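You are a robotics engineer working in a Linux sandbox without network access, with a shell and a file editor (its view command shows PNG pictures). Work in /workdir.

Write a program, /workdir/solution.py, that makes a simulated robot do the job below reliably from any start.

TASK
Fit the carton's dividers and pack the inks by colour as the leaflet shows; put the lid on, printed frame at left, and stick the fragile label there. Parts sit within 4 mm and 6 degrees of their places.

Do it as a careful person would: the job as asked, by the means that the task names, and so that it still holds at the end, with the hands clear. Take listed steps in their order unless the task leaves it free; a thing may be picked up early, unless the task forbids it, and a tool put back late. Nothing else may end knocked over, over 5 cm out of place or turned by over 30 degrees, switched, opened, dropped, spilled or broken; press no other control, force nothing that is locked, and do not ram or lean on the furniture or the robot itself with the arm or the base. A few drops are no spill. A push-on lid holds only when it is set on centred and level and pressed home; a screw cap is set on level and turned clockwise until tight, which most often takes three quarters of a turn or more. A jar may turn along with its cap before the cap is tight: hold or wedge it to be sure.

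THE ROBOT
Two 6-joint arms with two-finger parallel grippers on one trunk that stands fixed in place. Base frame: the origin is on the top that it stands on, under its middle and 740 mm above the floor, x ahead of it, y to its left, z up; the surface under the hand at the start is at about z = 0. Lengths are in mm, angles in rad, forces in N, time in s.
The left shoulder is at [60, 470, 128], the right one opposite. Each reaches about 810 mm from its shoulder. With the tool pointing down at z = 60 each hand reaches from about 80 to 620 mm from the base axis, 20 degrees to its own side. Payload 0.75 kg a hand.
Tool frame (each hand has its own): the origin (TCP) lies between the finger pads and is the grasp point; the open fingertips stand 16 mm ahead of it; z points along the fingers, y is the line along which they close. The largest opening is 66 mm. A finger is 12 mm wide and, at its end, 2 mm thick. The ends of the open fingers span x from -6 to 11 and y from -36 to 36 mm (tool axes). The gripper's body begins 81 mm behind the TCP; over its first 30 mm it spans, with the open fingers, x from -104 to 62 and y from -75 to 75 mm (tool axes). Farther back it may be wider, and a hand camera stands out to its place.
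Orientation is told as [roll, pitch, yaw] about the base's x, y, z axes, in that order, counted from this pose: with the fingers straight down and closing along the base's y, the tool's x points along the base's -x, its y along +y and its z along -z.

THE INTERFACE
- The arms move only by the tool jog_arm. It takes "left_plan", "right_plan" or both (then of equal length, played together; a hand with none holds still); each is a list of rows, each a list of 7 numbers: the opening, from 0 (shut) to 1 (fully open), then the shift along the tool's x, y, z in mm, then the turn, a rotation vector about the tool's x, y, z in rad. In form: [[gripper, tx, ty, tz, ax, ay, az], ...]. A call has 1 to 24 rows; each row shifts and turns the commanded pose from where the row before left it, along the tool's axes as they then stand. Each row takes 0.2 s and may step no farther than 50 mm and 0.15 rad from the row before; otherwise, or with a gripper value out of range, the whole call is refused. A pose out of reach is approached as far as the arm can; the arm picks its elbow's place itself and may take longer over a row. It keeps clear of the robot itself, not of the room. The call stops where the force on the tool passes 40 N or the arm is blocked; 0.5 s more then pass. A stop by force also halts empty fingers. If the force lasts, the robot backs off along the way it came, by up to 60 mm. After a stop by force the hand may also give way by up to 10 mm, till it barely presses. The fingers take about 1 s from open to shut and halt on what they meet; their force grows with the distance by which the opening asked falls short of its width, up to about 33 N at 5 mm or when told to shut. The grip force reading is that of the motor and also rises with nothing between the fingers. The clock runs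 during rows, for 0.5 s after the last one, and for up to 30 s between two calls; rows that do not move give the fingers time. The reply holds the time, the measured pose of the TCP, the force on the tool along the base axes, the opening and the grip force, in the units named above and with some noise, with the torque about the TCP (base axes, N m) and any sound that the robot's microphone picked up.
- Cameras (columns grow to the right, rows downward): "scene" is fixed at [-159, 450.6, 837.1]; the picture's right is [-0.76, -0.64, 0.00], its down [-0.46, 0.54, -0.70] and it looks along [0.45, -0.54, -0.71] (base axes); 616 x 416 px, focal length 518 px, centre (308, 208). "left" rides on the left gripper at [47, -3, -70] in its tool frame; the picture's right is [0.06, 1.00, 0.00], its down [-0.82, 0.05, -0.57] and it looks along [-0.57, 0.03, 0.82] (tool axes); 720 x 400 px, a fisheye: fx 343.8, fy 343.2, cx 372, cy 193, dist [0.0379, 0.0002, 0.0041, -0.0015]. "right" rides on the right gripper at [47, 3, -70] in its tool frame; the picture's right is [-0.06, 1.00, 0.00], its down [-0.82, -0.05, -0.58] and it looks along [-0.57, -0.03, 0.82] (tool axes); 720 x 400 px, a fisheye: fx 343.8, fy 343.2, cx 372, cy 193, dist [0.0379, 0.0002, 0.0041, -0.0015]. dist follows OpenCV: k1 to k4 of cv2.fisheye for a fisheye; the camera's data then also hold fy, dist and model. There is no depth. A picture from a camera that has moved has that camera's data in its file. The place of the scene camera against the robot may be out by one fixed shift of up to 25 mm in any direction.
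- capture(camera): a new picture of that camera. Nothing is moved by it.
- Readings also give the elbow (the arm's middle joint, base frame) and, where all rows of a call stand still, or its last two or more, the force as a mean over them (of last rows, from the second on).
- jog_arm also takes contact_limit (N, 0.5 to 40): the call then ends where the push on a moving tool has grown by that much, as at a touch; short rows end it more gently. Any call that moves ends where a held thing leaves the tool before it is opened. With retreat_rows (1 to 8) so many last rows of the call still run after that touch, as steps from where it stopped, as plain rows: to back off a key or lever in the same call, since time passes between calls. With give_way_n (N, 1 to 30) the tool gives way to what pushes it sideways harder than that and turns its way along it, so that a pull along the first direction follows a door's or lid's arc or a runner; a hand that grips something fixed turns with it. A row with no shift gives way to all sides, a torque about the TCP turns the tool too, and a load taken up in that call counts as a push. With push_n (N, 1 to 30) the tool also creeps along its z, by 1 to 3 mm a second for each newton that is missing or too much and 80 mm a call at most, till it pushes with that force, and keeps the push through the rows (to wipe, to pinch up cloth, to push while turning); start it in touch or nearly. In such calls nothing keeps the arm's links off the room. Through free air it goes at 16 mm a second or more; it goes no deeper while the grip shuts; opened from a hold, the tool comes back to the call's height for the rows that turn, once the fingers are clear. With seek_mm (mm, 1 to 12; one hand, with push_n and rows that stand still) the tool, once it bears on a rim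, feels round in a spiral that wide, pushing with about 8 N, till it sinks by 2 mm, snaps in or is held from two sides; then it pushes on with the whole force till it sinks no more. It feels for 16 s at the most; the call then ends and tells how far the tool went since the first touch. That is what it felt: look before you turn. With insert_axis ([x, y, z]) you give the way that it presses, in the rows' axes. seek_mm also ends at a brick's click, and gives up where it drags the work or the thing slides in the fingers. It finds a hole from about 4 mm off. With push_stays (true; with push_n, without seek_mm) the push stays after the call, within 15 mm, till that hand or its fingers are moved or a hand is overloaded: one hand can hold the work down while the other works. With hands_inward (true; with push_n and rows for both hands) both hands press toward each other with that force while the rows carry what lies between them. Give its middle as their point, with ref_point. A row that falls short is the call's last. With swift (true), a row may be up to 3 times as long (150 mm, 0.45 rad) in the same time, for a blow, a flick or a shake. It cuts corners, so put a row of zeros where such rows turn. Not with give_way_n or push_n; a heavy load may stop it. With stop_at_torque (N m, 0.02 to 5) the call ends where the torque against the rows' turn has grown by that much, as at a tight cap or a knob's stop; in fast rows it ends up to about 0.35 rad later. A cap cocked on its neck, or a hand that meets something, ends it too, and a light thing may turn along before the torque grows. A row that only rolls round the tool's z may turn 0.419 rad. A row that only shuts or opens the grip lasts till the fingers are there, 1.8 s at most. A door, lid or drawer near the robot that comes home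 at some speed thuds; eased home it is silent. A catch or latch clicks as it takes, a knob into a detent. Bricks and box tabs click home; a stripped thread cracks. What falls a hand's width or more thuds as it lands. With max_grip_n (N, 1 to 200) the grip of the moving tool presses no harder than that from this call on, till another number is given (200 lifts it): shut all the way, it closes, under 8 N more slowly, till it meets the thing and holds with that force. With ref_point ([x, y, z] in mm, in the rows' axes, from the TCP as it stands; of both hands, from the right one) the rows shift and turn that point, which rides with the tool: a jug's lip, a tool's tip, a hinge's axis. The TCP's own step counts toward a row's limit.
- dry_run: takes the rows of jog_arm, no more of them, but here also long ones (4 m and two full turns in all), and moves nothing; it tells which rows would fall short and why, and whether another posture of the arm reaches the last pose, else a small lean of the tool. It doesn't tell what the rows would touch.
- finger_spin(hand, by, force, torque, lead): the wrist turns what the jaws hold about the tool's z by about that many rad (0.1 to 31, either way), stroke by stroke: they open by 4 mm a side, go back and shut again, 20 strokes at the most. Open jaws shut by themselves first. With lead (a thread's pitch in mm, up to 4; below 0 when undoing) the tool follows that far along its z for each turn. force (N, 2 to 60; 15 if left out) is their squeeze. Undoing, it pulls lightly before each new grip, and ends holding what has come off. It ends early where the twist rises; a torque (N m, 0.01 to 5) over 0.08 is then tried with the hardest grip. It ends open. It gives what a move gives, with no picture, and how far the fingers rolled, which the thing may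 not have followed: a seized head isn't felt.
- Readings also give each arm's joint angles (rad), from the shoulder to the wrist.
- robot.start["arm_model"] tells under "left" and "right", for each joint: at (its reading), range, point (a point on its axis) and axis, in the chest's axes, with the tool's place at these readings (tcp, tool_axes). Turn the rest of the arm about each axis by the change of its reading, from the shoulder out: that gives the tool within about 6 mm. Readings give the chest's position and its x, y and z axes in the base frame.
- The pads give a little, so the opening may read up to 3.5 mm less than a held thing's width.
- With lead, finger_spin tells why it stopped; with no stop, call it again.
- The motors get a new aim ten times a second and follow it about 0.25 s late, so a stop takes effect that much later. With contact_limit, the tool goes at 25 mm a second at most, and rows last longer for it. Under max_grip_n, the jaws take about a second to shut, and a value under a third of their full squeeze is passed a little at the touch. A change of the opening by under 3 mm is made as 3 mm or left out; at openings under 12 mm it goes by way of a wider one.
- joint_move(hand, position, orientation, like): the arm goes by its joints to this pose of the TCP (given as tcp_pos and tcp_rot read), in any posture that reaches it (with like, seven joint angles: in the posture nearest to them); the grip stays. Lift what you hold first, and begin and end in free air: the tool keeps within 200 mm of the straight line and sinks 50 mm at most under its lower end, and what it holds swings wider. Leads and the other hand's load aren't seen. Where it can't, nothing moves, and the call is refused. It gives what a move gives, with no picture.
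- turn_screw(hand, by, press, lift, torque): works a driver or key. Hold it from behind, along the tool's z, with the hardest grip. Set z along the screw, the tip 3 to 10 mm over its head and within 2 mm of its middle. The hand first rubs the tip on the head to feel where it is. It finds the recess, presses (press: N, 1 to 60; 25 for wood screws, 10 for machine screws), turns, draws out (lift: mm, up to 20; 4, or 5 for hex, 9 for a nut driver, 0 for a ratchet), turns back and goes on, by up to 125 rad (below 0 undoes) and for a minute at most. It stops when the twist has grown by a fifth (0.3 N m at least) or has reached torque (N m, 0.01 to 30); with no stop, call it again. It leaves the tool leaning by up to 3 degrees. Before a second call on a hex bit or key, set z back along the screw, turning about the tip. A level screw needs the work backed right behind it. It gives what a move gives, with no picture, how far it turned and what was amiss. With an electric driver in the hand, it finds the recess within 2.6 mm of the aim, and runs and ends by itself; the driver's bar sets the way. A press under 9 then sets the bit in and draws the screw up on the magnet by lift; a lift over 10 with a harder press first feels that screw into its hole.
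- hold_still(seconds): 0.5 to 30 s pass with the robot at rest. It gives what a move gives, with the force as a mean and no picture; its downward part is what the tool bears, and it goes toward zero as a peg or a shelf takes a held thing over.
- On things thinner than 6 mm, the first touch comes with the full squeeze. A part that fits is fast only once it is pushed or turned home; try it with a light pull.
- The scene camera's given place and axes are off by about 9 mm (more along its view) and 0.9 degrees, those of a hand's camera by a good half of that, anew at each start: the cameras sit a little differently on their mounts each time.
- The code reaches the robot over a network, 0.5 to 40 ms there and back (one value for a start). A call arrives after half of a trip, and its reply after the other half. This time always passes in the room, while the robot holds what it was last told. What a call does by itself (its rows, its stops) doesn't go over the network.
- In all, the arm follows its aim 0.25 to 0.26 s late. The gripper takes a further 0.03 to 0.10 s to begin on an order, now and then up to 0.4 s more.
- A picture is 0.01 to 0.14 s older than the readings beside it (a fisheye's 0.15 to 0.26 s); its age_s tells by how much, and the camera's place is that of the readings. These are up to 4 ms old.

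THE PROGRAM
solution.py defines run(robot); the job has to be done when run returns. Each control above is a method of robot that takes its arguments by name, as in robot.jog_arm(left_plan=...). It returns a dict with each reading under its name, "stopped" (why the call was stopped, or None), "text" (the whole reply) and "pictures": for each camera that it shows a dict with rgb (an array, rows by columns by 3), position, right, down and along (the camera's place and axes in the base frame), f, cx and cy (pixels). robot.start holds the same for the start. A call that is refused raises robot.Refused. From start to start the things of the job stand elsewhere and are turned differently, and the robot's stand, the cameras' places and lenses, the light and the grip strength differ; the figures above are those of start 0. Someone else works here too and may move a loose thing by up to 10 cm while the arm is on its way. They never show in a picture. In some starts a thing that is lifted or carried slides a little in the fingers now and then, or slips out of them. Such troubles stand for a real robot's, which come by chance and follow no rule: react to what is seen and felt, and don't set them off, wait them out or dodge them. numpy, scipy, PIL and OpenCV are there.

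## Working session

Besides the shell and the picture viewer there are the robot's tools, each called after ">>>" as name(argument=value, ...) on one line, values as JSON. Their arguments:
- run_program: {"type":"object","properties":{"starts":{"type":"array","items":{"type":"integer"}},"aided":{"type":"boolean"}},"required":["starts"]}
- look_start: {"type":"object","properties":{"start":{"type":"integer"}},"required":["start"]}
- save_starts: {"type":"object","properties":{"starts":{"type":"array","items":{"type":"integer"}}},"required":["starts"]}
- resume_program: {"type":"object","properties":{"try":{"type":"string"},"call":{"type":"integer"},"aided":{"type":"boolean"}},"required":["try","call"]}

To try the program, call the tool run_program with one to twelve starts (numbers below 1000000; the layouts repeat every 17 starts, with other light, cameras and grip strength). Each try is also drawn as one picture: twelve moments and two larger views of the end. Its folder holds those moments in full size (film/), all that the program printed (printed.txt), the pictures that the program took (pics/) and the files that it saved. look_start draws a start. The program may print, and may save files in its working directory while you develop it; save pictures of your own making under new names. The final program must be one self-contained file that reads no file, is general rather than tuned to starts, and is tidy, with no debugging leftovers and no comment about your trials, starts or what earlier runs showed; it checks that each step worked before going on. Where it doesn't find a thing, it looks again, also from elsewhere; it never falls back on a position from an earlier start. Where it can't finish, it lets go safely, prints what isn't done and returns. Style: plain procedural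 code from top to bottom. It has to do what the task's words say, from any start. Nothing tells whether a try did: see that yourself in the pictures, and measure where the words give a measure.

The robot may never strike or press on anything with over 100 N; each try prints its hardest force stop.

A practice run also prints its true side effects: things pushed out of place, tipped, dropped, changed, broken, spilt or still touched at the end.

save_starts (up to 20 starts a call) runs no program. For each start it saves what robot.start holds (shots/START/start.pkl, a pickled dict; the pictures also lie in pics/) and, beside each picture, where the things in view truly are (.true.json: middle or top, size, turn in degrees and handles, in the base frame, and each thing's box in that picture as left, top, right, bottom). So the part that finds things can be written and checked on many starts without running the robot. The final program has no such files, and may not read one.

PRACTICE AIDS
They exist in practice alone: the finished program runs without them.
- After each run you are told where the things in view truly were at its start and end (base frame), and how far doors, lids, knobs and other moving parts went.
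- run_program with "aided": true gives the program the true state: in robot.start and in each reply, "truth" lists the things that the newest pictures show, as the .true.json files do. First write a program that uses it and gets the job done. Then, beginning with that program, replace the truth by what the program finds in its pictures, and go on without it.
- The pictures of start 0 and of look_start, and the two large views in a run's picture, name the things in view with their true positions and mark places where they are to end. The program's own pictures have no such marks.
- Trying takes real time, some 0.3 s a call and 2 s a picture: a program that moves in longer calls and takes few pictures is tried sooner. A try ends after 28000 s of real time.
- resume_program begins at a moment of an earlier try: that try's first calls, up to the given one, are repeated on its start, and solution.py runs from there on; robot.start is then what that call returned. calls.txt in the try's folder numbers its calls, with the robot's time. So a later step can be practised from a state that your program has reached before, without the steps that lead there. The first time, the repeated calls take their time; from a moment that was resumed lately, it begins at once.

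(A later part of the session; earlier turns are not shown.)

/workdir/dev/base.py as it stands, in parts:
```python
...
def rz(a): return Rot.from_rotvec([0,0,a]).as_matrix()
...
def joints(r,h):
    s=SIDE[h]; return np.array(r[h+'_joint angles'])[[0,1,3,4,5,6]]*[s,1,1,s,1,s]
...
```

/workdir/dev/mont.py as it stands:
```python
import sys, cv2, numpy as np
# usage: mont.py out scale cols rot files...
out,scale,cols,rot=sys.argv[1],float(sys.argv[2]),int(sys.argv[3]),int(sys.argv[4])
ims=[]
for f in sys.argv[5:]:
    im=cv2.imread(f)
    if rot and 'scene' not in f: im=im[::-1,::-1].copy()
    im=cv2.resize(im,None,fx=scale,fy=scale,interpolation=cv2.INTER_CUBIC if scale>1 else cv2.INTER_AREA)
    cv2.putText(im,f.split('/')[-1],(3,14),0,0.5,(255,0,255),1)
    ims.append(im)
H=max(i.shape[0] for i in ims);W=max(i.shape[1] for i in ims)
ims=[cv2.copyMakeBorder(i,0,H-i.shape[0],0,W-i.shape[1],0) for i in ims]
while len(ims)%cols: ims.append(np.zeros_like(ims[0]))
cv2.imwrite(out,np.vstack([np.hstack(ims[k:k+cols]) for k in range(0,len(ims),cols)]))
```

>>> run_program(starts=[0,6,7], aided=true)

```text
start 0: the program ran to its end; ended at 280 s after 228 calls; force stops 0; side effects: none; picture: runs/006_start0/film.png
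truly, at the start (base frame, mm): shallow carton middle [272.0, -87.0, 31.0], turned -169.0 degrees; long divider middle [372.0, 235.0, 29.0], turned -90.0 degrees; short divider middle [334.0, 235.0, 29.0], turned -90.0 degrees; short divider middle [296.0, 235.0, 29.0], turned -90.0 degrees; short divider middle [258.0, 235.0, 29.0], turned -90.0 degrees; red ink bottle middle [299.0, -437.0, 39.0], turned 81.0 degrees; yellow ink bottle middle [173.0, -299.0, 39.0], turned -73.0 degrees; green ink bottle middle [92.0, -43.0, 39.0], turned 1.0 degrees; blue ink bottle middle [489.0, -151.0, 39.0], turned -26.0 degrees; green ink bottle middle [281.0, -265.0, 39.0], turned 112.0 degrees; blue ink bottle middle [388.0, -255.0, 39.0], turned 129.0 degrees; red ink bottle middle [225.0, -364.0, 39.0], turned -95.0 degrees; yellow ink bottle middle [494.0, -350.0, 39.0], turned -168.0 degrees; carton lid middle [585.0, 292.0, 38.0], turned -162.0 degrees; fragile label middle [442.0, -12.0, 75.0], turned -86.0 degrees; corner post middle [515.0, 472.0, 50.0], turned -90.0 degrees
truly, at the end (base frame, mm): shallow carton middle [272.0, -87.0, 31.0], turned -169.0 degrees; long divider middle [372.0, 235.0, 29.0], turned -90.0 degrees; short divider middle [334.0, 235.0, 29.0], turned -90.0 degrees; short divider middle [296.0, 235.0, 29.0], turned -90.0 degrees; short divider middle [258.0, 235.0, 29.0], turned -90.0 degrees; red ink bottle middle [299.0, -437.0, 39.0], turned 81.0 degrees; yellow ink bottle middle [173.0, -299.0, 39.0], turned -73.0 degrees; green ink bottle middle [92.0, -43.0, 39.0], turned 1.0 degrees; blue ink bottle middle [489.0, -151.0, 39.0], turned -26.0 degrees; green ink bottle middle [281.0, -265.0, 39.0], turned 112.0 degrees; blue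 ink bottle middle [388.0, -255.0, 39.0], turned 129.0 degrees; red ink bottle middle [225.0, -364.0, 39.0], turned -95.0 degrees; yellow ink bottle middle [494.0, -350.0, 39.0], turned -168.0 degrees; carton lid middle [585.0, 292.0, 38.0], turned -162.0 degrees; fragile label middle [442.0, -12.0, 75.0], turned -86.0 degrees; corner post middle [515.0, 472.0, 50.0], turned -90.0 degrees

start 6: the program ran to its end; ended at 281 s after 228 calls; force stops 0; side effects: none; picture: runs/006_start6/film.png
truly, at the start (base frame, mm): shallow carton middle [303.0, 29.0, 31.0], turned -89.0 degrees; long divider middle [372.0, 285.0, 29.0], turned -90.0 degrees; short divider middle [334.0, 285.0, 29.0], turned -90.0 degrees; short divider middle [296.0, 285.0, 29.0], turned -90.0 degrees; short divider middle [258.0, 285.0, 29.0], turned -90.0 degrees; red ink bottle middle [99.0, -68.0, 39.0], turned 129.0 degrees; yellow ink bottle middle [335.0, -409.0, 39.0], turned -72.0 degrees; green ink bottle middle [126.0, -341.0, 39.0], turned 16.0 degrees; blue ink bottle middle [155.0, -150.0, 39.0], turned 163.0 degrees; green ink bottle middle [290.0, -185.0, 39.0], turned 127.0 degrees; blue ink bottle middle [477.0, -235.0, 39.0], turned 21.0 degrees; red ink bottle middle [179.0, -89.0, 39.0], turned 7.0 degrees; yellow ink bottle middle [372.0, -201.0, 39.0], turned 105.0 degrees; carton lid middle [467.0, 273.0, 38.0], turned -87.0 degrees; fragile label middle [430.0, -6.0, 75.0], turned -86.0 degrees; label feeder middle [476.0, -2.0, 38.0], turned -86.0 degrees
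truly, at the end (base frame, mm): shallow carton middle [303.0, 29.0, 31.0], turned -89.0 degrees; long divider middle [372.0, 285.0, 29.0], turned -90.0 degrees; short divider middle [334.0, 285.0, 29.0], turned -90.0 degrees; short divider middle [296.0, 285.0, 29.0], turned -90.0 degrees; short divider middle [258.0, 285.0, 29.0], turned -90.0 degrees; red ink bottle middle [99.0, -68.0, 39.0], turned 129.0 degrees; yellow ink bottle middle [335.0, -409.0, 39.0], turned -72.0 degrees; green ink bottle middle [126.0, -341.0, 39.0], turned 16.0 degrees; blue ink bottle middle [155.0, -150.0, 39.0], turned 163.0 degrees; green ink bottle middle [290.0, -185.0, 39.0], turned 127.0 degrees; blue ink bottle middle [477.0, -235.0, 39.0], turned 21.0 degrees; red ink bottle middle [179.0, -89.0, 39.0], turned 7.0 degrees; yellow ink bottle middle [372.0, -201.0, 39.0], turned 105.0 degrees; carton lid middle [467.0, 273.0, 38.0], turned -87.0 degrees; fragile label middle [430.0, -6.0, 75.0], turned -86.0 degrees; desk clock middle [295.0, 522.0, 38.0], turned -180.0 degrees
STOP clock: 195.3
left_tcp_pos: [298.2, 402.8, 276.8]
left_tcp_rot: [-0.023, 0.0, -0.003]
left_wrist_force: [-0.3, 0.2, 0.8]
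left_moment: [0.02, -0.03, -0.03]
left_opening: 66.0
left_grasp_force: 0.1
left_joint angles: [0.257, -0.36, 0.0, 1.775, 0.023, 1.723, 0.255]
left_elbow: [11.9, 482.8, 430.0]
right_tcp_pos: [266.5, -22.4, 155.4]
right_tcp_rot: [0.044, 0.382, -2.03]
right_wrist_force: [-2.0, -3.7, -1.0]
right_moment: [0.01, -0.02, 0.02]
right_opening: 66.0
right_grasp_force: 0.0
right_joint angles: [1.164, 0.229, 0.0, 1.566, -0.075, 0.969, -3.053]
right_elbow: [110.0, -354.0, 406.9]
right hand out of reach, approached as far as the arm can: row 15 (row 15: joint 6 at its end (1 is at the shoulder); short by 5.0 mm and 0.122 rad)
right joints allow a turn about the tool's z of: [6.109, 0.0]
chest position: [-0.1, -0.1, 128.2]
chest axes: [[1.0, 0.0, 0.0], [0.0, 1.0, 0.0], [0.0, 0.0, 1.0]]

start 7: the simulator could not run this start; take another
```

```bash
cd /workdir; ls runs
```

```text
002_start1
003_start0
004_start0
005_start0
006_start0
006_start6
006_start7
```

```bash
cd /workdir; ls -la --time-style=full-iso runs/006_start*/ | cut -c24-; tail -5 runs/006_start7/printed.txt; ls --time-style=full-iso -l runs/006_start7/pics | tail -3; ps aux | head -20
```

```text
t     4096 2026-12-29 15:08:40.857891246 +0000 .
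t     4096 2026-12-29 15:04:19.737881702 +0000 ..
t     4578 1970-01-01 00:00:00.000000000 +0000 calls.txt
t 64113072 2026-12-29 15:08:32.053890924 +0000 data.pkl
t     4096 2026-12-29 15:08:40.801891244 +0000 film
t  1815093 1970-01-01 00:00:00.000000000 +0000 film.png
t     4096 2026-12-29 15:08:29.903672858 +0000 pics
t        0 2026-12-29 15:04:19.325526224 +0000 printed.txt
t     1955 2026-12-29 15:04:19.049057220 +0000 solution.py



t     4096 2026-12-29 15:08:41.233891260 +0000 .
t     4096 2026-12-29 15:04:19.737881702 +0000 ..
t     4586 1970-01-01 00:00:00.000000000 +0000 calls.txt
t 64113105 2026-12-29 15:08:32.325890934 +0000 data.pkl
t     4096 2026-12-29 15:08:41.149891257 +0000 film
t  1746480 1970-01-01 00:00:00.000000000 +0000 film.png
t     4096 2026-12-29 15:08:30.451163936 +0000 pics
t      906 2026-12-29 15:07:16.925544968 +0000 printed.txt
t     1955 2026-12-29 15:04:19.142850495 +0000 solution.py



t  4096 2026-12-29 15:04:20.037881713 +0000 .
t  4096 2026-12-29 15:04:19.737881702 +0000 ..
t 12288 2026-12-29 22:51:00.026905090 +0000 .link
t  4096 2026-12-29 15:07:04.825488149 +0000 pics
t   903 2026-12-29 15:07:02.668649368 +0000 printed.txt
t  1955 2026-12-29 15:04:19.746390129 +0000 solution.py
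right_elbow: [112.0, -336.0, 398.0]
right hand out of reach, approached as far as the arm can: row 15 (row 15: joint 6 at its end (1 is at the shoulder); short by 3.0 mm and 0.07 rad)
right joints allow a turn about the tool's z of: [6.109, 0.0]
chest position: [0.0, 0.1, 128.1]
chest axes: [[1.0, 0.0, 0.0], [0.0, 1.0, 0.0], [0.0, 0.0, 1.0]]
-rw-r--r-- 1 agent agent 413125 1970-01-01 00:00:00.000000000 +0000 175_right.png
-rw-r--r-- 1 agent agent    274 1970-01-01 00:00:00.000000000 +0000 178_right.json
-rw-r--r-- 1 agent agent 412302 1970-01-01 00:00:00.000000000 +0000 178_right.png
USER       PID %CPU %MEM    VSZ   RSS TTY      STAT START   TIME COMMAND
root         1  0.2  0.3  64744 12740 ?        S<Ll 14:46   1:00 /process_api --firecracker-init --addr 0.0.0.0:2024 --max-ws-buffer-size 32768 --block-local-connections --log-vsock-port 5002 --control-vsock-port 5001 --listen-vsock-port 2024 --tcp-readiness-only --auth-required
root         2  0.0  0.0      0     0 ?        S    14:46   0:00 [kthreadd]
root         3  0.0  0.0      0     0 ?        S    14:46   0:00 [pool_workqueue_release]
root         4  0.0  0.0      0     0 ?        I<   14:46   0:00 [kworker/R-rcu_gp]
root         5  0.0  0.0      0     0 ?        I<   14:46   0:00 [kworker/R-sync_wq]
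root         6  0.0  0.0      0     0 ?        I<   14:46   0:00 [kworker/R-kvfree_rcu_reclaim]
root         7  0.0  0.0      0     0 ?        I<   14:46   0:00 [kworker/R-slub_flushwq]
root         8  0.0  0.0      0     0 ?        I<   14:46   0:00 [kworker/R-netns]
root        10  0.0  0.0      0     0 ?        I<   14:46   0:00 [kworker/0:0H-kblockd]
root        11  0.0  0.0      0     0 ?        I    14:46   0:00 [kworker/0:1-cgroup_pidlist_destroy]
root        12  0.0  0.0      0     0 ?        I    14:46   0:00 [kworker/u8:0-flush-254:0]
root        13  0.0  0.0      0     0 ?        I<   14:46   0:00 [kworker/R-mm_percpu_wq]
root        14  0.0  0.0      0     0 ?        S    14:46   0:00 [ksoftirqd/0]
root        15  0.0  0.0      0     0 ?        I    14:46   0:01 [rcu_preempt]
root        16  0.0  0.0      0     0 ?        S    14:46   0:00 [rcu_exp_par_gp_kthread_worker/0]
root        17  0.0  0.0      0     0 ?        S    14:46   0:00 [rcu_exp_gp_kthread_worker]
root        18  0.0  0.0      0     0 ?        S    14:46   0:00 [migration/0]
root        19  0.0  0.0      0     0 ?        I<   14:46   0:00 [kworker/R-vmap_drain]
root        20  0.0  0.0      0     0 ?        I<   14:46   0:00 [kworker/R-vmap_drain_helpers]
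```

```bash
cd /workdir
cat > dev/vis.py <<'E'
import numpy as np, cv2
from scipy.spatial.transform import Rotation as Rot
from scipy.ndimage import map_coordinates
from base import *
def project(pic,X):
    r=np.hypot(X[...,0],X[...,1])+1e-9; t=np.arctan2(r,X[...,2]); k=pic['dist']; t2=t*t
    s=t*(1+t2*(k[0]+t2*(k[1]+t2*(k[2]+t2*k[3]))))/r
    return np.stack([pic['cx']+pic['f']*s*X[...,0],pic['cy']+pic['fy']*s*X[...,1]],-1)
def rays(pic,uv):
    uv=np.asarray(uv,float); x=(uv[...,0]-pic['cx'])/pic['f']; y=(uv[...,1]-pic['cy'])/pic['fy']; d=np.hypot(x,y)+1e-9; t=d.copy(); k=pic['dist']
    for _ in range(8):
        t2=t*t; t=d/(1+t2*(k[0]+t2*(k[1]+t2*(k[2]+t2*k[3]))))
    return np.stack([np.sin(t)*x/d,np.sin(t)*y/d,np.cos(t)],-1)
def cam_of(pic): return np.array(pic['position']),Rot.from_matrix(np.array([pic['right'],pic['down'],pic['along']]).T).as_matrix()
def sample(img,uv):
    sh=uv.shape[:-1]; m=uv.reshape(-1,sh[-1],2).astype(np.float32)
    return cv2.remap(img,m,None,cv2.INTER_LINEAR,borderMode=cv2.BORDER_REPLICATE).reshape(sh+img.shape[2:])
def ortho(pic,c,C,z,x0,x1,y0,y1,res=1.):
    xs=np.arange(x1,x0,-res);ys=np.arange(y1,y0,-res)
    X=np.stack(np.broadcast_arrays(xs[:,None],ys[None,:],z),-1)
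    return cv2.remap(pic['rgb'],project(pic,(X-c)@C).astype(np.float32),None,cv2.INTER_LINEAR)
E
cat > dev/t1.py <<'E'
import pickle,sys
from vis import *
ims=[]
for s in (0,6):
    D=pickle.load(open(f'/workdir/runs/006_start{s}/data.pkl','rb'))
    T=D['truth']
    V=[x for x in D['shots'] if x['kind']=='view']
    for x in V[0:3]+V[30:33]:
        pic=x['pic'];c,C=cam_of(pic);im=pic['rgb'].copy()
        for t in T:
            L,W,H=t['size'];R=rz(np.radians(t['yaw']))
            P=np.array([[L,W,H],[-L,W,H],[-L,-W,H],[L,-W,H]])/2
            if 'bottle' in t['name']: P=np.array([[12*np.cos(a),12*np.sin(a),39] for a in np.linspace(0,6.28,8)])
            P=np.concatenate([np.linspace(P[i],P[(i+1)%len(P)],8) for i in range(len(P))])@R.T+t['centre']
            cv2.polylines(im,[project(pic,(P-c)@C).round().astype(np.int32)],True,(255,0,255),1)
        ims.append(cv2.resize(im[::-1,::-1],None,fx=.8,fy=.8,interpolation=cv2.INTER_AREA))
cv2.imwrite('/workdir/view/a.png',np.vstack([np.hstack(ims[k:k+3]) for k in range(0,12,3)])[...,::-1])
E
cd dev; timeout 300 python3 t1.py
```

```text
(no output)
```

View /workdir/view/a.png

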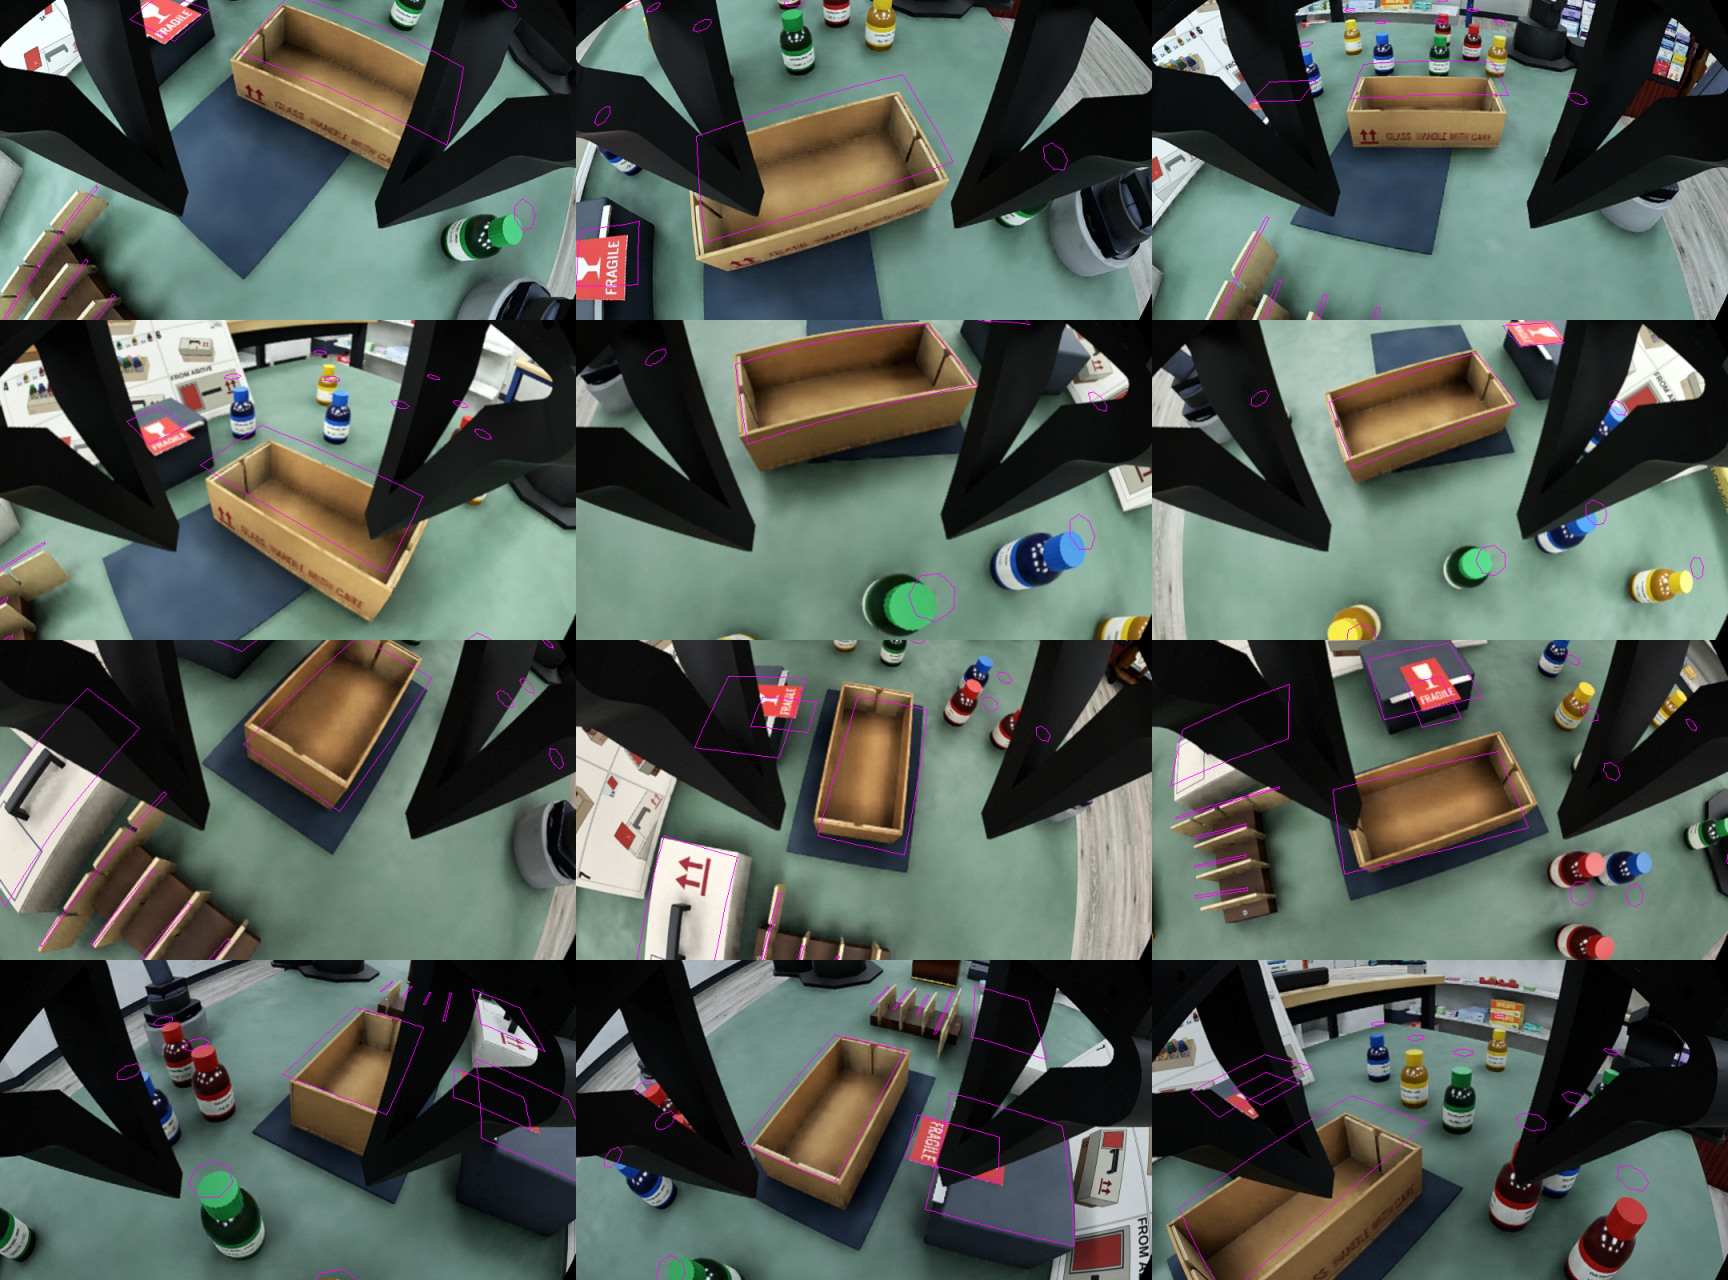

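```bash
cd /workdir; cat >> dev/vis.py <<'E'

TABLE=np.array([120.,155.,132.])
def balance(rgb):
    im=rgb.astype(np.float32); s=im[::4,::4].reshape(-1,3)
    m=(s[:,1]>1.04*s[:,0])&(s[:,1]>s[:,2])&(s[:,1]<1.7*s[:,0])&(s[:,1]>60)
    return im*(TABLE/np.median(s[m],0)).astype(np.float32) if m.sum()>300 else im
UP=np.array([0,0,1.])
CARD=np.array([1,0,-1.]);LUM=np.array([.5,.4,.3])
INK={'red':np.array([1,-.5,-.5]),'green':np.array([-.8,1.1,-.3]),'blue':np.array([-.8,-.1,1.]),'yellow':np.array([.6,.6,-1.])}
def seg(a,b,out,w,step=4.,trim=2.):
    a=np.array(a,float);b=np.array(b,float);L=np.linalg.norm(b-a);t=(b-a)/L
    s=np.linspace(trim,L-trim,max(2,int(L/step)))
    return np.hstack([a+s[:,None]*t,np.tile(np.r_[t,out,w],(len(s),1))])
G=dict(cl=94.5,cw=46.5,ch=55.,wall=3.,rcap=12.,zcap=60.,lidh=50.)
def box_edges(eye,hx,hy,z0,z1,w,wtop=None,step=4.,bottom=True):
    E=[];c=np.array([[hx,hy,0],[-hx,hy,0],[-hx,-hy,0],[hx,-hy,0]]);N=np.array([[0,1,0],[-1,0,0],[0,-1,0],[1,0,0.]])
    seen=[(eye-c[i])@N[i]>0 for i in range(4)]
    for i in range(4):
        a,b=c[i],c[(i+1)%4]
        if not seen[i]: E.append(seg(a+UP*z1,b+UP*z1,N[i],w,step))
        else:
            if wtop is not None and (eye-a)@N[i]>0.15*np.linalg.norm(eye): E.append(seg(a+UP*z1,b+UP*z1,N[i],wtop,step))
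            if bottom: E.append(seg(a+UP*z0,b+UP*z0,-UP,w,step))
        if seen[i]!=seen[i-1]: E.append(seg(a+UP*z0,a+UP*z1,N[i]+N[i-1],w,step))
    return np.vstack(E)
def carton_edges(eye):
    E=[box_edges(eye,G['cl'],G['cw'],0,G['ch'],CARD,LUM)]
    for s in(1,-1):
        y=s*(G['cw']-G['wall']);E.append(seg([-85,y,G['ch']],[85,y,G['ch']],[0,-s,0],LUM))
    return np.vstack(E)
def cap_edges(eye,colour):
    w=INK[colour];r=G['rcap'];d=np.hypot(eye[0],eye[1]);a0=np.arctan2(eye[1],eye[0]);h=np.arccos(min(1,r/d));E=[]
    a=a0+np.linspace(h,2*np.pi-h,12)[1:-1];o=np.c_[np.cos(a),np.sin(a),0*a]
    E.append(np.c_[o*r+UP*78,np.cross(UP,o),o,np.tile(w,(len(a),1))])
    if d>0.3*(eye[2]-78):
        for s in(1,-1):
            o=np.array([np.cos(a0+s*h),np.sin(a0+s*h),0]);E.append(seg(o*r+UP*G['zcap'],o*r+UP*78,o,w,3.5))
    return np.vstack(E)
def divider_edges(eye,half):
    E=[seg([-half,s*1.5,46],[half,s*1.5,46],[0,s,0],LUM) for s in(1,-1)]
    E=np.vstack(E)
    if half>50: E=E[np.abs((E[:,0]+22)%44-22)>7]
    return E
def image_edges(pic,c,C,E,p,R):
    X=(E[:,:3]@R.T+p-c)@C;uv=project(pic,X)
    t=project(pic,X+E[:,3:6]@R.T@C*.1)-uv;n=np.c_[t[:,1],-t[:,0]];n/=np.linalg.norm(n,axis=1,keepdims=True)+1e-12
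    o=project(pic,X+E[:,6:9]@R.T@C*.1)-uv
    return X,uv,n*np.where(np.sum(n*o,1)<0,-1,1)[:,None]
def measure(img,free,uv,n,w,span):
    s=np.arange(-span-1,span+1.01,.5);t=np.c_[n[:,1],-n[:,0]]
    pts=uv[:,None]+s[None,:,None]*n[:,None]
    prof=sum(np.einsum('nsc,nc->ns',sample(img,pts+k*t[:,None]),w) for k in(-1.5,0,1.5))/3
    g=(prof[:,:-2]-prof[:,2:]); s=s[1:-1]
    g=g*(sample(free,pts[:,1:-1])>.99)
    peak=(g[:,1:-1]>=g[:,:-2])&(g[:,1:-1]>g[:,2:])
    sc=np.where(peak,np.sqrt(np.maximum(g[:,1:-1],0))*np.exp(-.5*(s[1:-1]/span)**2),0)
    k=sc.argmax(1)+1;i=np.arange(len(k));a,b,c=g[i,k-1],g[i,k],g[i,k+1]
    d=s[k]+.25*(a-c)/np.minimum(a-2*b+c,-1e-6)
    vis=sample(free,uv[:,None])[:,0]>.99
    return d,vis&(sc.max(1)>0)&(b>5),vis
def grad_world(pic,X,n,C):
    uv=project(pic,X)
    return np.stack([np.sum((project(pic,X+e*.05)-uv)*n,1)/.05 for e in np.eye(3)],1)@C.T
E
cat > dev/t2.py <<'E'
import pickle,sys
from vis import *
np.set_printoptions(precision=2,suppress=True,linewidth=200)
def models(T,c):
    M=[]
    for t in T:
        R=rz(np.radians(t['yaw']));p=np.array(t['centre']);p[2]=t['foot_top_z'][0];eye=R.T@(c-p);n=t['name']
        if n=='shallow carton': E=carton_edges(eye)
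        elif 'bottle' in n: E=cap_edges(eye,n.split()[0])
        elif 'divider' in n: E=divider_edges(eye,t['size'][0]/2)
        elif n=='fragile label': E=box_edges(np.array([0,0,999]),23,37,0,0.4,INK['red'])
        else: continue
        M.append((n,E,p,R))
    return M
def fit(pic,free,T):
    img=balance(pic['rgb']);c,C=cam_of(pic);c0,C0=c.copy(),C.copy()
    M=models(T,c)
    E=np.vstack([np.c_[E[:,:3]@R.T+p,E[:,3:6]@R.T,E[:,6:9]@R.T,E[:,9:]] for n,E,p,R in M]);I=np.eye(3);O=np.zeros(3)
    X,uv,n=image_edges(pic,c,C,E,O,I)
    b=cv2.GaussianBlur(img,(0,0),2.5);best=(-1,)
    piv=c+C[:,2]*85
    rng=np.random.default_rng(0)
    for sd,sp,N in((.05,5,2500),(.02,3,600),(.008,2,400)):
        Q=Rot.from_rotvec(rng.normal(0,sd,(N,3))).as_matrix();dp=rng.normal(0,sp,(N,3))
        cs=piv+Q@(c-piv)+dp;Cs=Q@C
        U=project(pic,np.einsum('knj,kji->kni',E[None,::2,:3]-cs[:,None],Cs))
        g=np.einsum('knc,nc->kn',sample(b,U-2*n[::2])-sample(b,U+2*n[::2]),E[::2,9:])*(sample(free,U)>.99)
        sc=np.clip(g,-15,30).sum(1);k=sc.argmax()
        if sc[k]>best[0]: best=(sc[k],);c,C=cs[k],Cs[k]
    for span in(8,6,4,4,3,2,2,2):
        M=models(T,c)
        E=np.vstack([np.c_[E[:,:3]@R.T+p,E[:,3:6]@R.T,E[:,6:9]@R.T,E[:,9:]] for n,E,p,R in M])
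        X,uv,n=image_edges(pic,c,C,E,O,I);d,ok,vis=measure(img,free,uv,n,E[:,9:],span)
        g=grad_world(pic,X,n,C);J=-np.c_[g,np.cross(E[:,:3]-c,g)];x=np.zeros(6)
        for it in range(5):
            w=ok/(1+((d-J@x)/(span/4))**2)**2;H=J.T@(J*w[:,None]);x=np.linalg.solve(H+np.eye(6)*1e-3,J.T@(w*d))
        c=c+x[:3];C=Rot.from_rotvec(x[3:]).as_matrix()@C
    r=d-J@x
    return c,C,H,(ok&(abs(r)<1)).sum(),vis.sum(),uv,ok&(abs(r)<1),vis
def freemask(pics):
    m=np.percentile(np.stack([p['rgb'].max(2) for p in pics]),75,axis=0)<85
    f=(cv2.dilate(m.astype(np.uint8),np.ones((7,7)))==0).astype(np.float32);f[:3]=f[-3:]=0;f[:,:3]=f[:,-3:]=0
    return f
if __name__=='__main__':
  ims=[];out={}
  for s in (0,6):
    D=pickle.load(open(f'/workdir/runs/006_start{s}/data.pkl','rb'));T=D['truth']
    for h in('left','right'):
        V=[x for x in D['shots'] if x['kind']=='view' and x['hand']==h];free=freemask([x['pic'] for x in V]);L=[]
        for i,x in enumerate(V):
            pic=x['pic'];c,C,H,ng,nv,uv,good,vis=fit(pic,free,T);c0,C0=cam_of(pic);q=joints(x['r'],h)
            L.append(dict(q=q,c=c,C=C,H=H,c0=c0,C0=C0,ng=ng,nv=nv,cmd=x['cmd'],F=x['r'][h+'_wrist_force'],M=x['r'][h+'_moment']))
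            if i<8: print(s,h,i,ng,nv,'q',q,'dc',c-c0,'rot',np.degrees(Rot.from_matrix(C@C0.T).as_rotvec()))
            if i<2:
                im=cv2.resize(pic['rgb'],None,fx=2,fy=2,interpolation=cv2.INTER_CUBIC)
                for u,g in zip(uv[vis],good[vis]): cv2.circle(im,tuple((u*2+.5).round().astype(int).tolist()),1,(255,0,255) if g else (0,255,255),-1)
                ims.append(cv2.resize(im[::-1,::-1],None,fx=.6,fy=.6,interpolation=cv2.INTER_AREA))
        out[s,h]=L
  pickle.dump(out,open('fits.pkl','wb'))
  cv2.imwrite('/workdir/view/a.png',np.vstack([np.hstack(ims[k:k+2]) for k in range(0,6,2)])[...,::-1])
E
cd dev; time timeout 500 python3 t2.py
```

```text
0 left 0 344 363 q [-1.15  0.52  1.07 -0.04  1.84 -0.21] dc [ 0.53 -2.44 -2.59] rot [-3.23  1.22  0.73]
0 left 1 290 326 q [-1.24  0.79  0.57  0.1   1.91  0.56] dc [ 2.46 -4.75 -2.39] rot [-2.66  2.32 -0.34]
0 left 2 452 469 q [-1.03 -0.13  1.92 -0.05  1.22  0.45] dc [-1.16 -6.36 -1.69] rot [-3.13  1.22  0.84]
0 left 3 293 295 q [-1.14  0.39  1.25  0.12  1.69  0.5 ] dc [-0.32 -4.51 -2.91] rot [-2.7   1.63  0.34]
0 left 4 199 222 q [-1.24  0.66  0.92 -0.    1.59 -1.56] dc [ 2.98 -0.03  2.34] rot [-2.66  1.04  0.72]
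0 left 5 409 448 q [-1.14  0.5   0.87 -0.02  2.05 -0.17] dc [ 0.46 -1.45 -2.3 ] rot [-3.2   1.14  0.32]
0 left 6 369 399 q [-1.21  0.61  0.87 -0.1   1.73 -1.1 ] dc [ 1.   -0.13  0.86] rot [-3.08  0.75  0.45]
0 left 7 366 418 q [-1.19  0.29  1.47 -0.04  1.18  0.26] dc [-0.23 -6.42  0.38] rot [-2.93  1.54  0.71]
0 right 0 339 391 q [ 1.36  0.63  0.87 -0.18  1.75  2.  ] dc [ 3.32 -3.43 -2.39] rot [-1.82 -2.19  1.74]
0 right 1 302 313 q [ 0.97 -0.02  1.93 -0.09  1.38 -0.48] dc [7.67 5.59 0.77] rot [-2.43 -1.04  2.92]
0 right 2 358 382 q [ 0.96 -0.13  1.8  -0.09  1.66 -0.41] dc [8.96 5.42 0.42] rot [-2.41 -0.89  2.33]
0 right 3 271 290 q [ 1.03  0.11  1.6  -0.06  1.55 -0.38] dc [ 6.96  5.88 -0.53] rot [-2.16 -1.31  2.32]
0 right 4 335 376 q [1.22 0.39 1.2  0.08 1.55 1.87] dc [ 2.96 -3.39 -5.62] rot [-1.85 -2.27  2.13]
0 right 5 391 431 q [ 1.15 -0.04  1.71  0.05  1.58  0.55] dc [ 8.96  1.16 -3.07] rot [-1.77 -1.8   2.39]
0 right 6 245 259 q [ 1.09  0.23  1.5  -0.12  1.74 -0.31] dc [ 6.66  5.75 -1.19] rot [-1.94 -1.12  2.22]
0 right 7 280 323 q [ 1.1   0.46  0.93 -0.41  1.89 -1.33] dc [-0.56  8.24 -0.98] rot [-2.47 -1.24  1.15]
6 left 0 248 360 q [-0.95  0.19  1.55 -0.    1.67 -0.01] dc [  9.97  -3.62 -10.83] rot [-0.89  2.82 -4.11]
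6 left 1 381 396 q [-0.99  0.38  0.96  0.13  2.08  0.44] dc [ 17.96  15.64 -10.2 ] rot [-0.2   4.18 -4.6 ]
6 left 2 549 561 q [-1.12  0.53  0.78 -0.18  1.98 -0.89] dc [ 8.92 23.04 -4.24] rot [-0.26  3.6  -5.38]
6 left 3 347 365 q [-1.03  0.42  0.98 -0.32  1.82 -1.36] dc [-0.51 18.86 -3.46] rot [-0.83  3.11 -5.35]
6 left 4 411 427 q [-1.21  0.4   1.12 -0.09  1.57 -1.97] dc [-4.24 19.68 -5.3 ] rot [-0.3   3.18 -5.21]
6 left 5 314 327 q [-0.99  0.28  1.2  -0.27  1.73 -1.36] dc [-0.57 20.84 -4.93] rot [-1.35  3.24 -5.4 ]
6 left 6 233 253 q [-1.08  0.35  1.33  0.09  1.58  0.69] dc [ 18.49   7.31 -10.38] rot [ 0.51  3.25 -4.22]
6 left 7 321 330 q [-0.94  0.44  1.2   0.01  1.92  0.04] dc [13.32 18.46 -6.59] rot [-0.92  4.56 -3.98]
6 right 0 247 265 q [ 0.75  0.15  1.68  0.15  1.3  -1.5 ] dc [0.77 6.1  5.87] rot [-1.63  1.48  1.27]
6 right 1 532 560 q [ 0.82  0.47  1.04  0.08  1.6  -1.24] dc [2.85 6.47 6.48] rot [-2.03  1.21  1.37]
6 right 2 291 312 q [ 1.41  0.84  0.57 -0.26  1.96  2.25] dc [  7.3  -10.14   5.27] rot [-2.66  0.64  0.3 ]
6 right 3 238 249 q [ 1.04  0.75  0.7  -0.2   2.03 -0.52] dc [8.27 7.28 2.86] rot [-2.26  1.7   0.38]
6 right 4 490 499 q [1.18 0.29 1.41 0.01 1.51 0.36] dc [13.81  1.89  6.34] rot [-2.71  1.14  0.96]
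6 right 5 328 343 q [1.12 0.53 0.99 0.01 1.87 0.09] dc [12.11  4.47  4.91] rot [-2.4   1.26  0.86]
6 right 6 210 236 q [ 1.17  0.4   1.25 -0.4   1.7  -1.13] dc [1.76 6.88 1.44] rot [-2.68  1.19 -0.05]
6 right 7 152 172 q [ 1.16  0.23  1.56 -0.07  0.97 -3.05] dc [-0.29 -8.42 -3.17] rot [-2.66  0.65  0.71]
real	0m35.200s
user	0m33.570s
sys	0m2.323s
```

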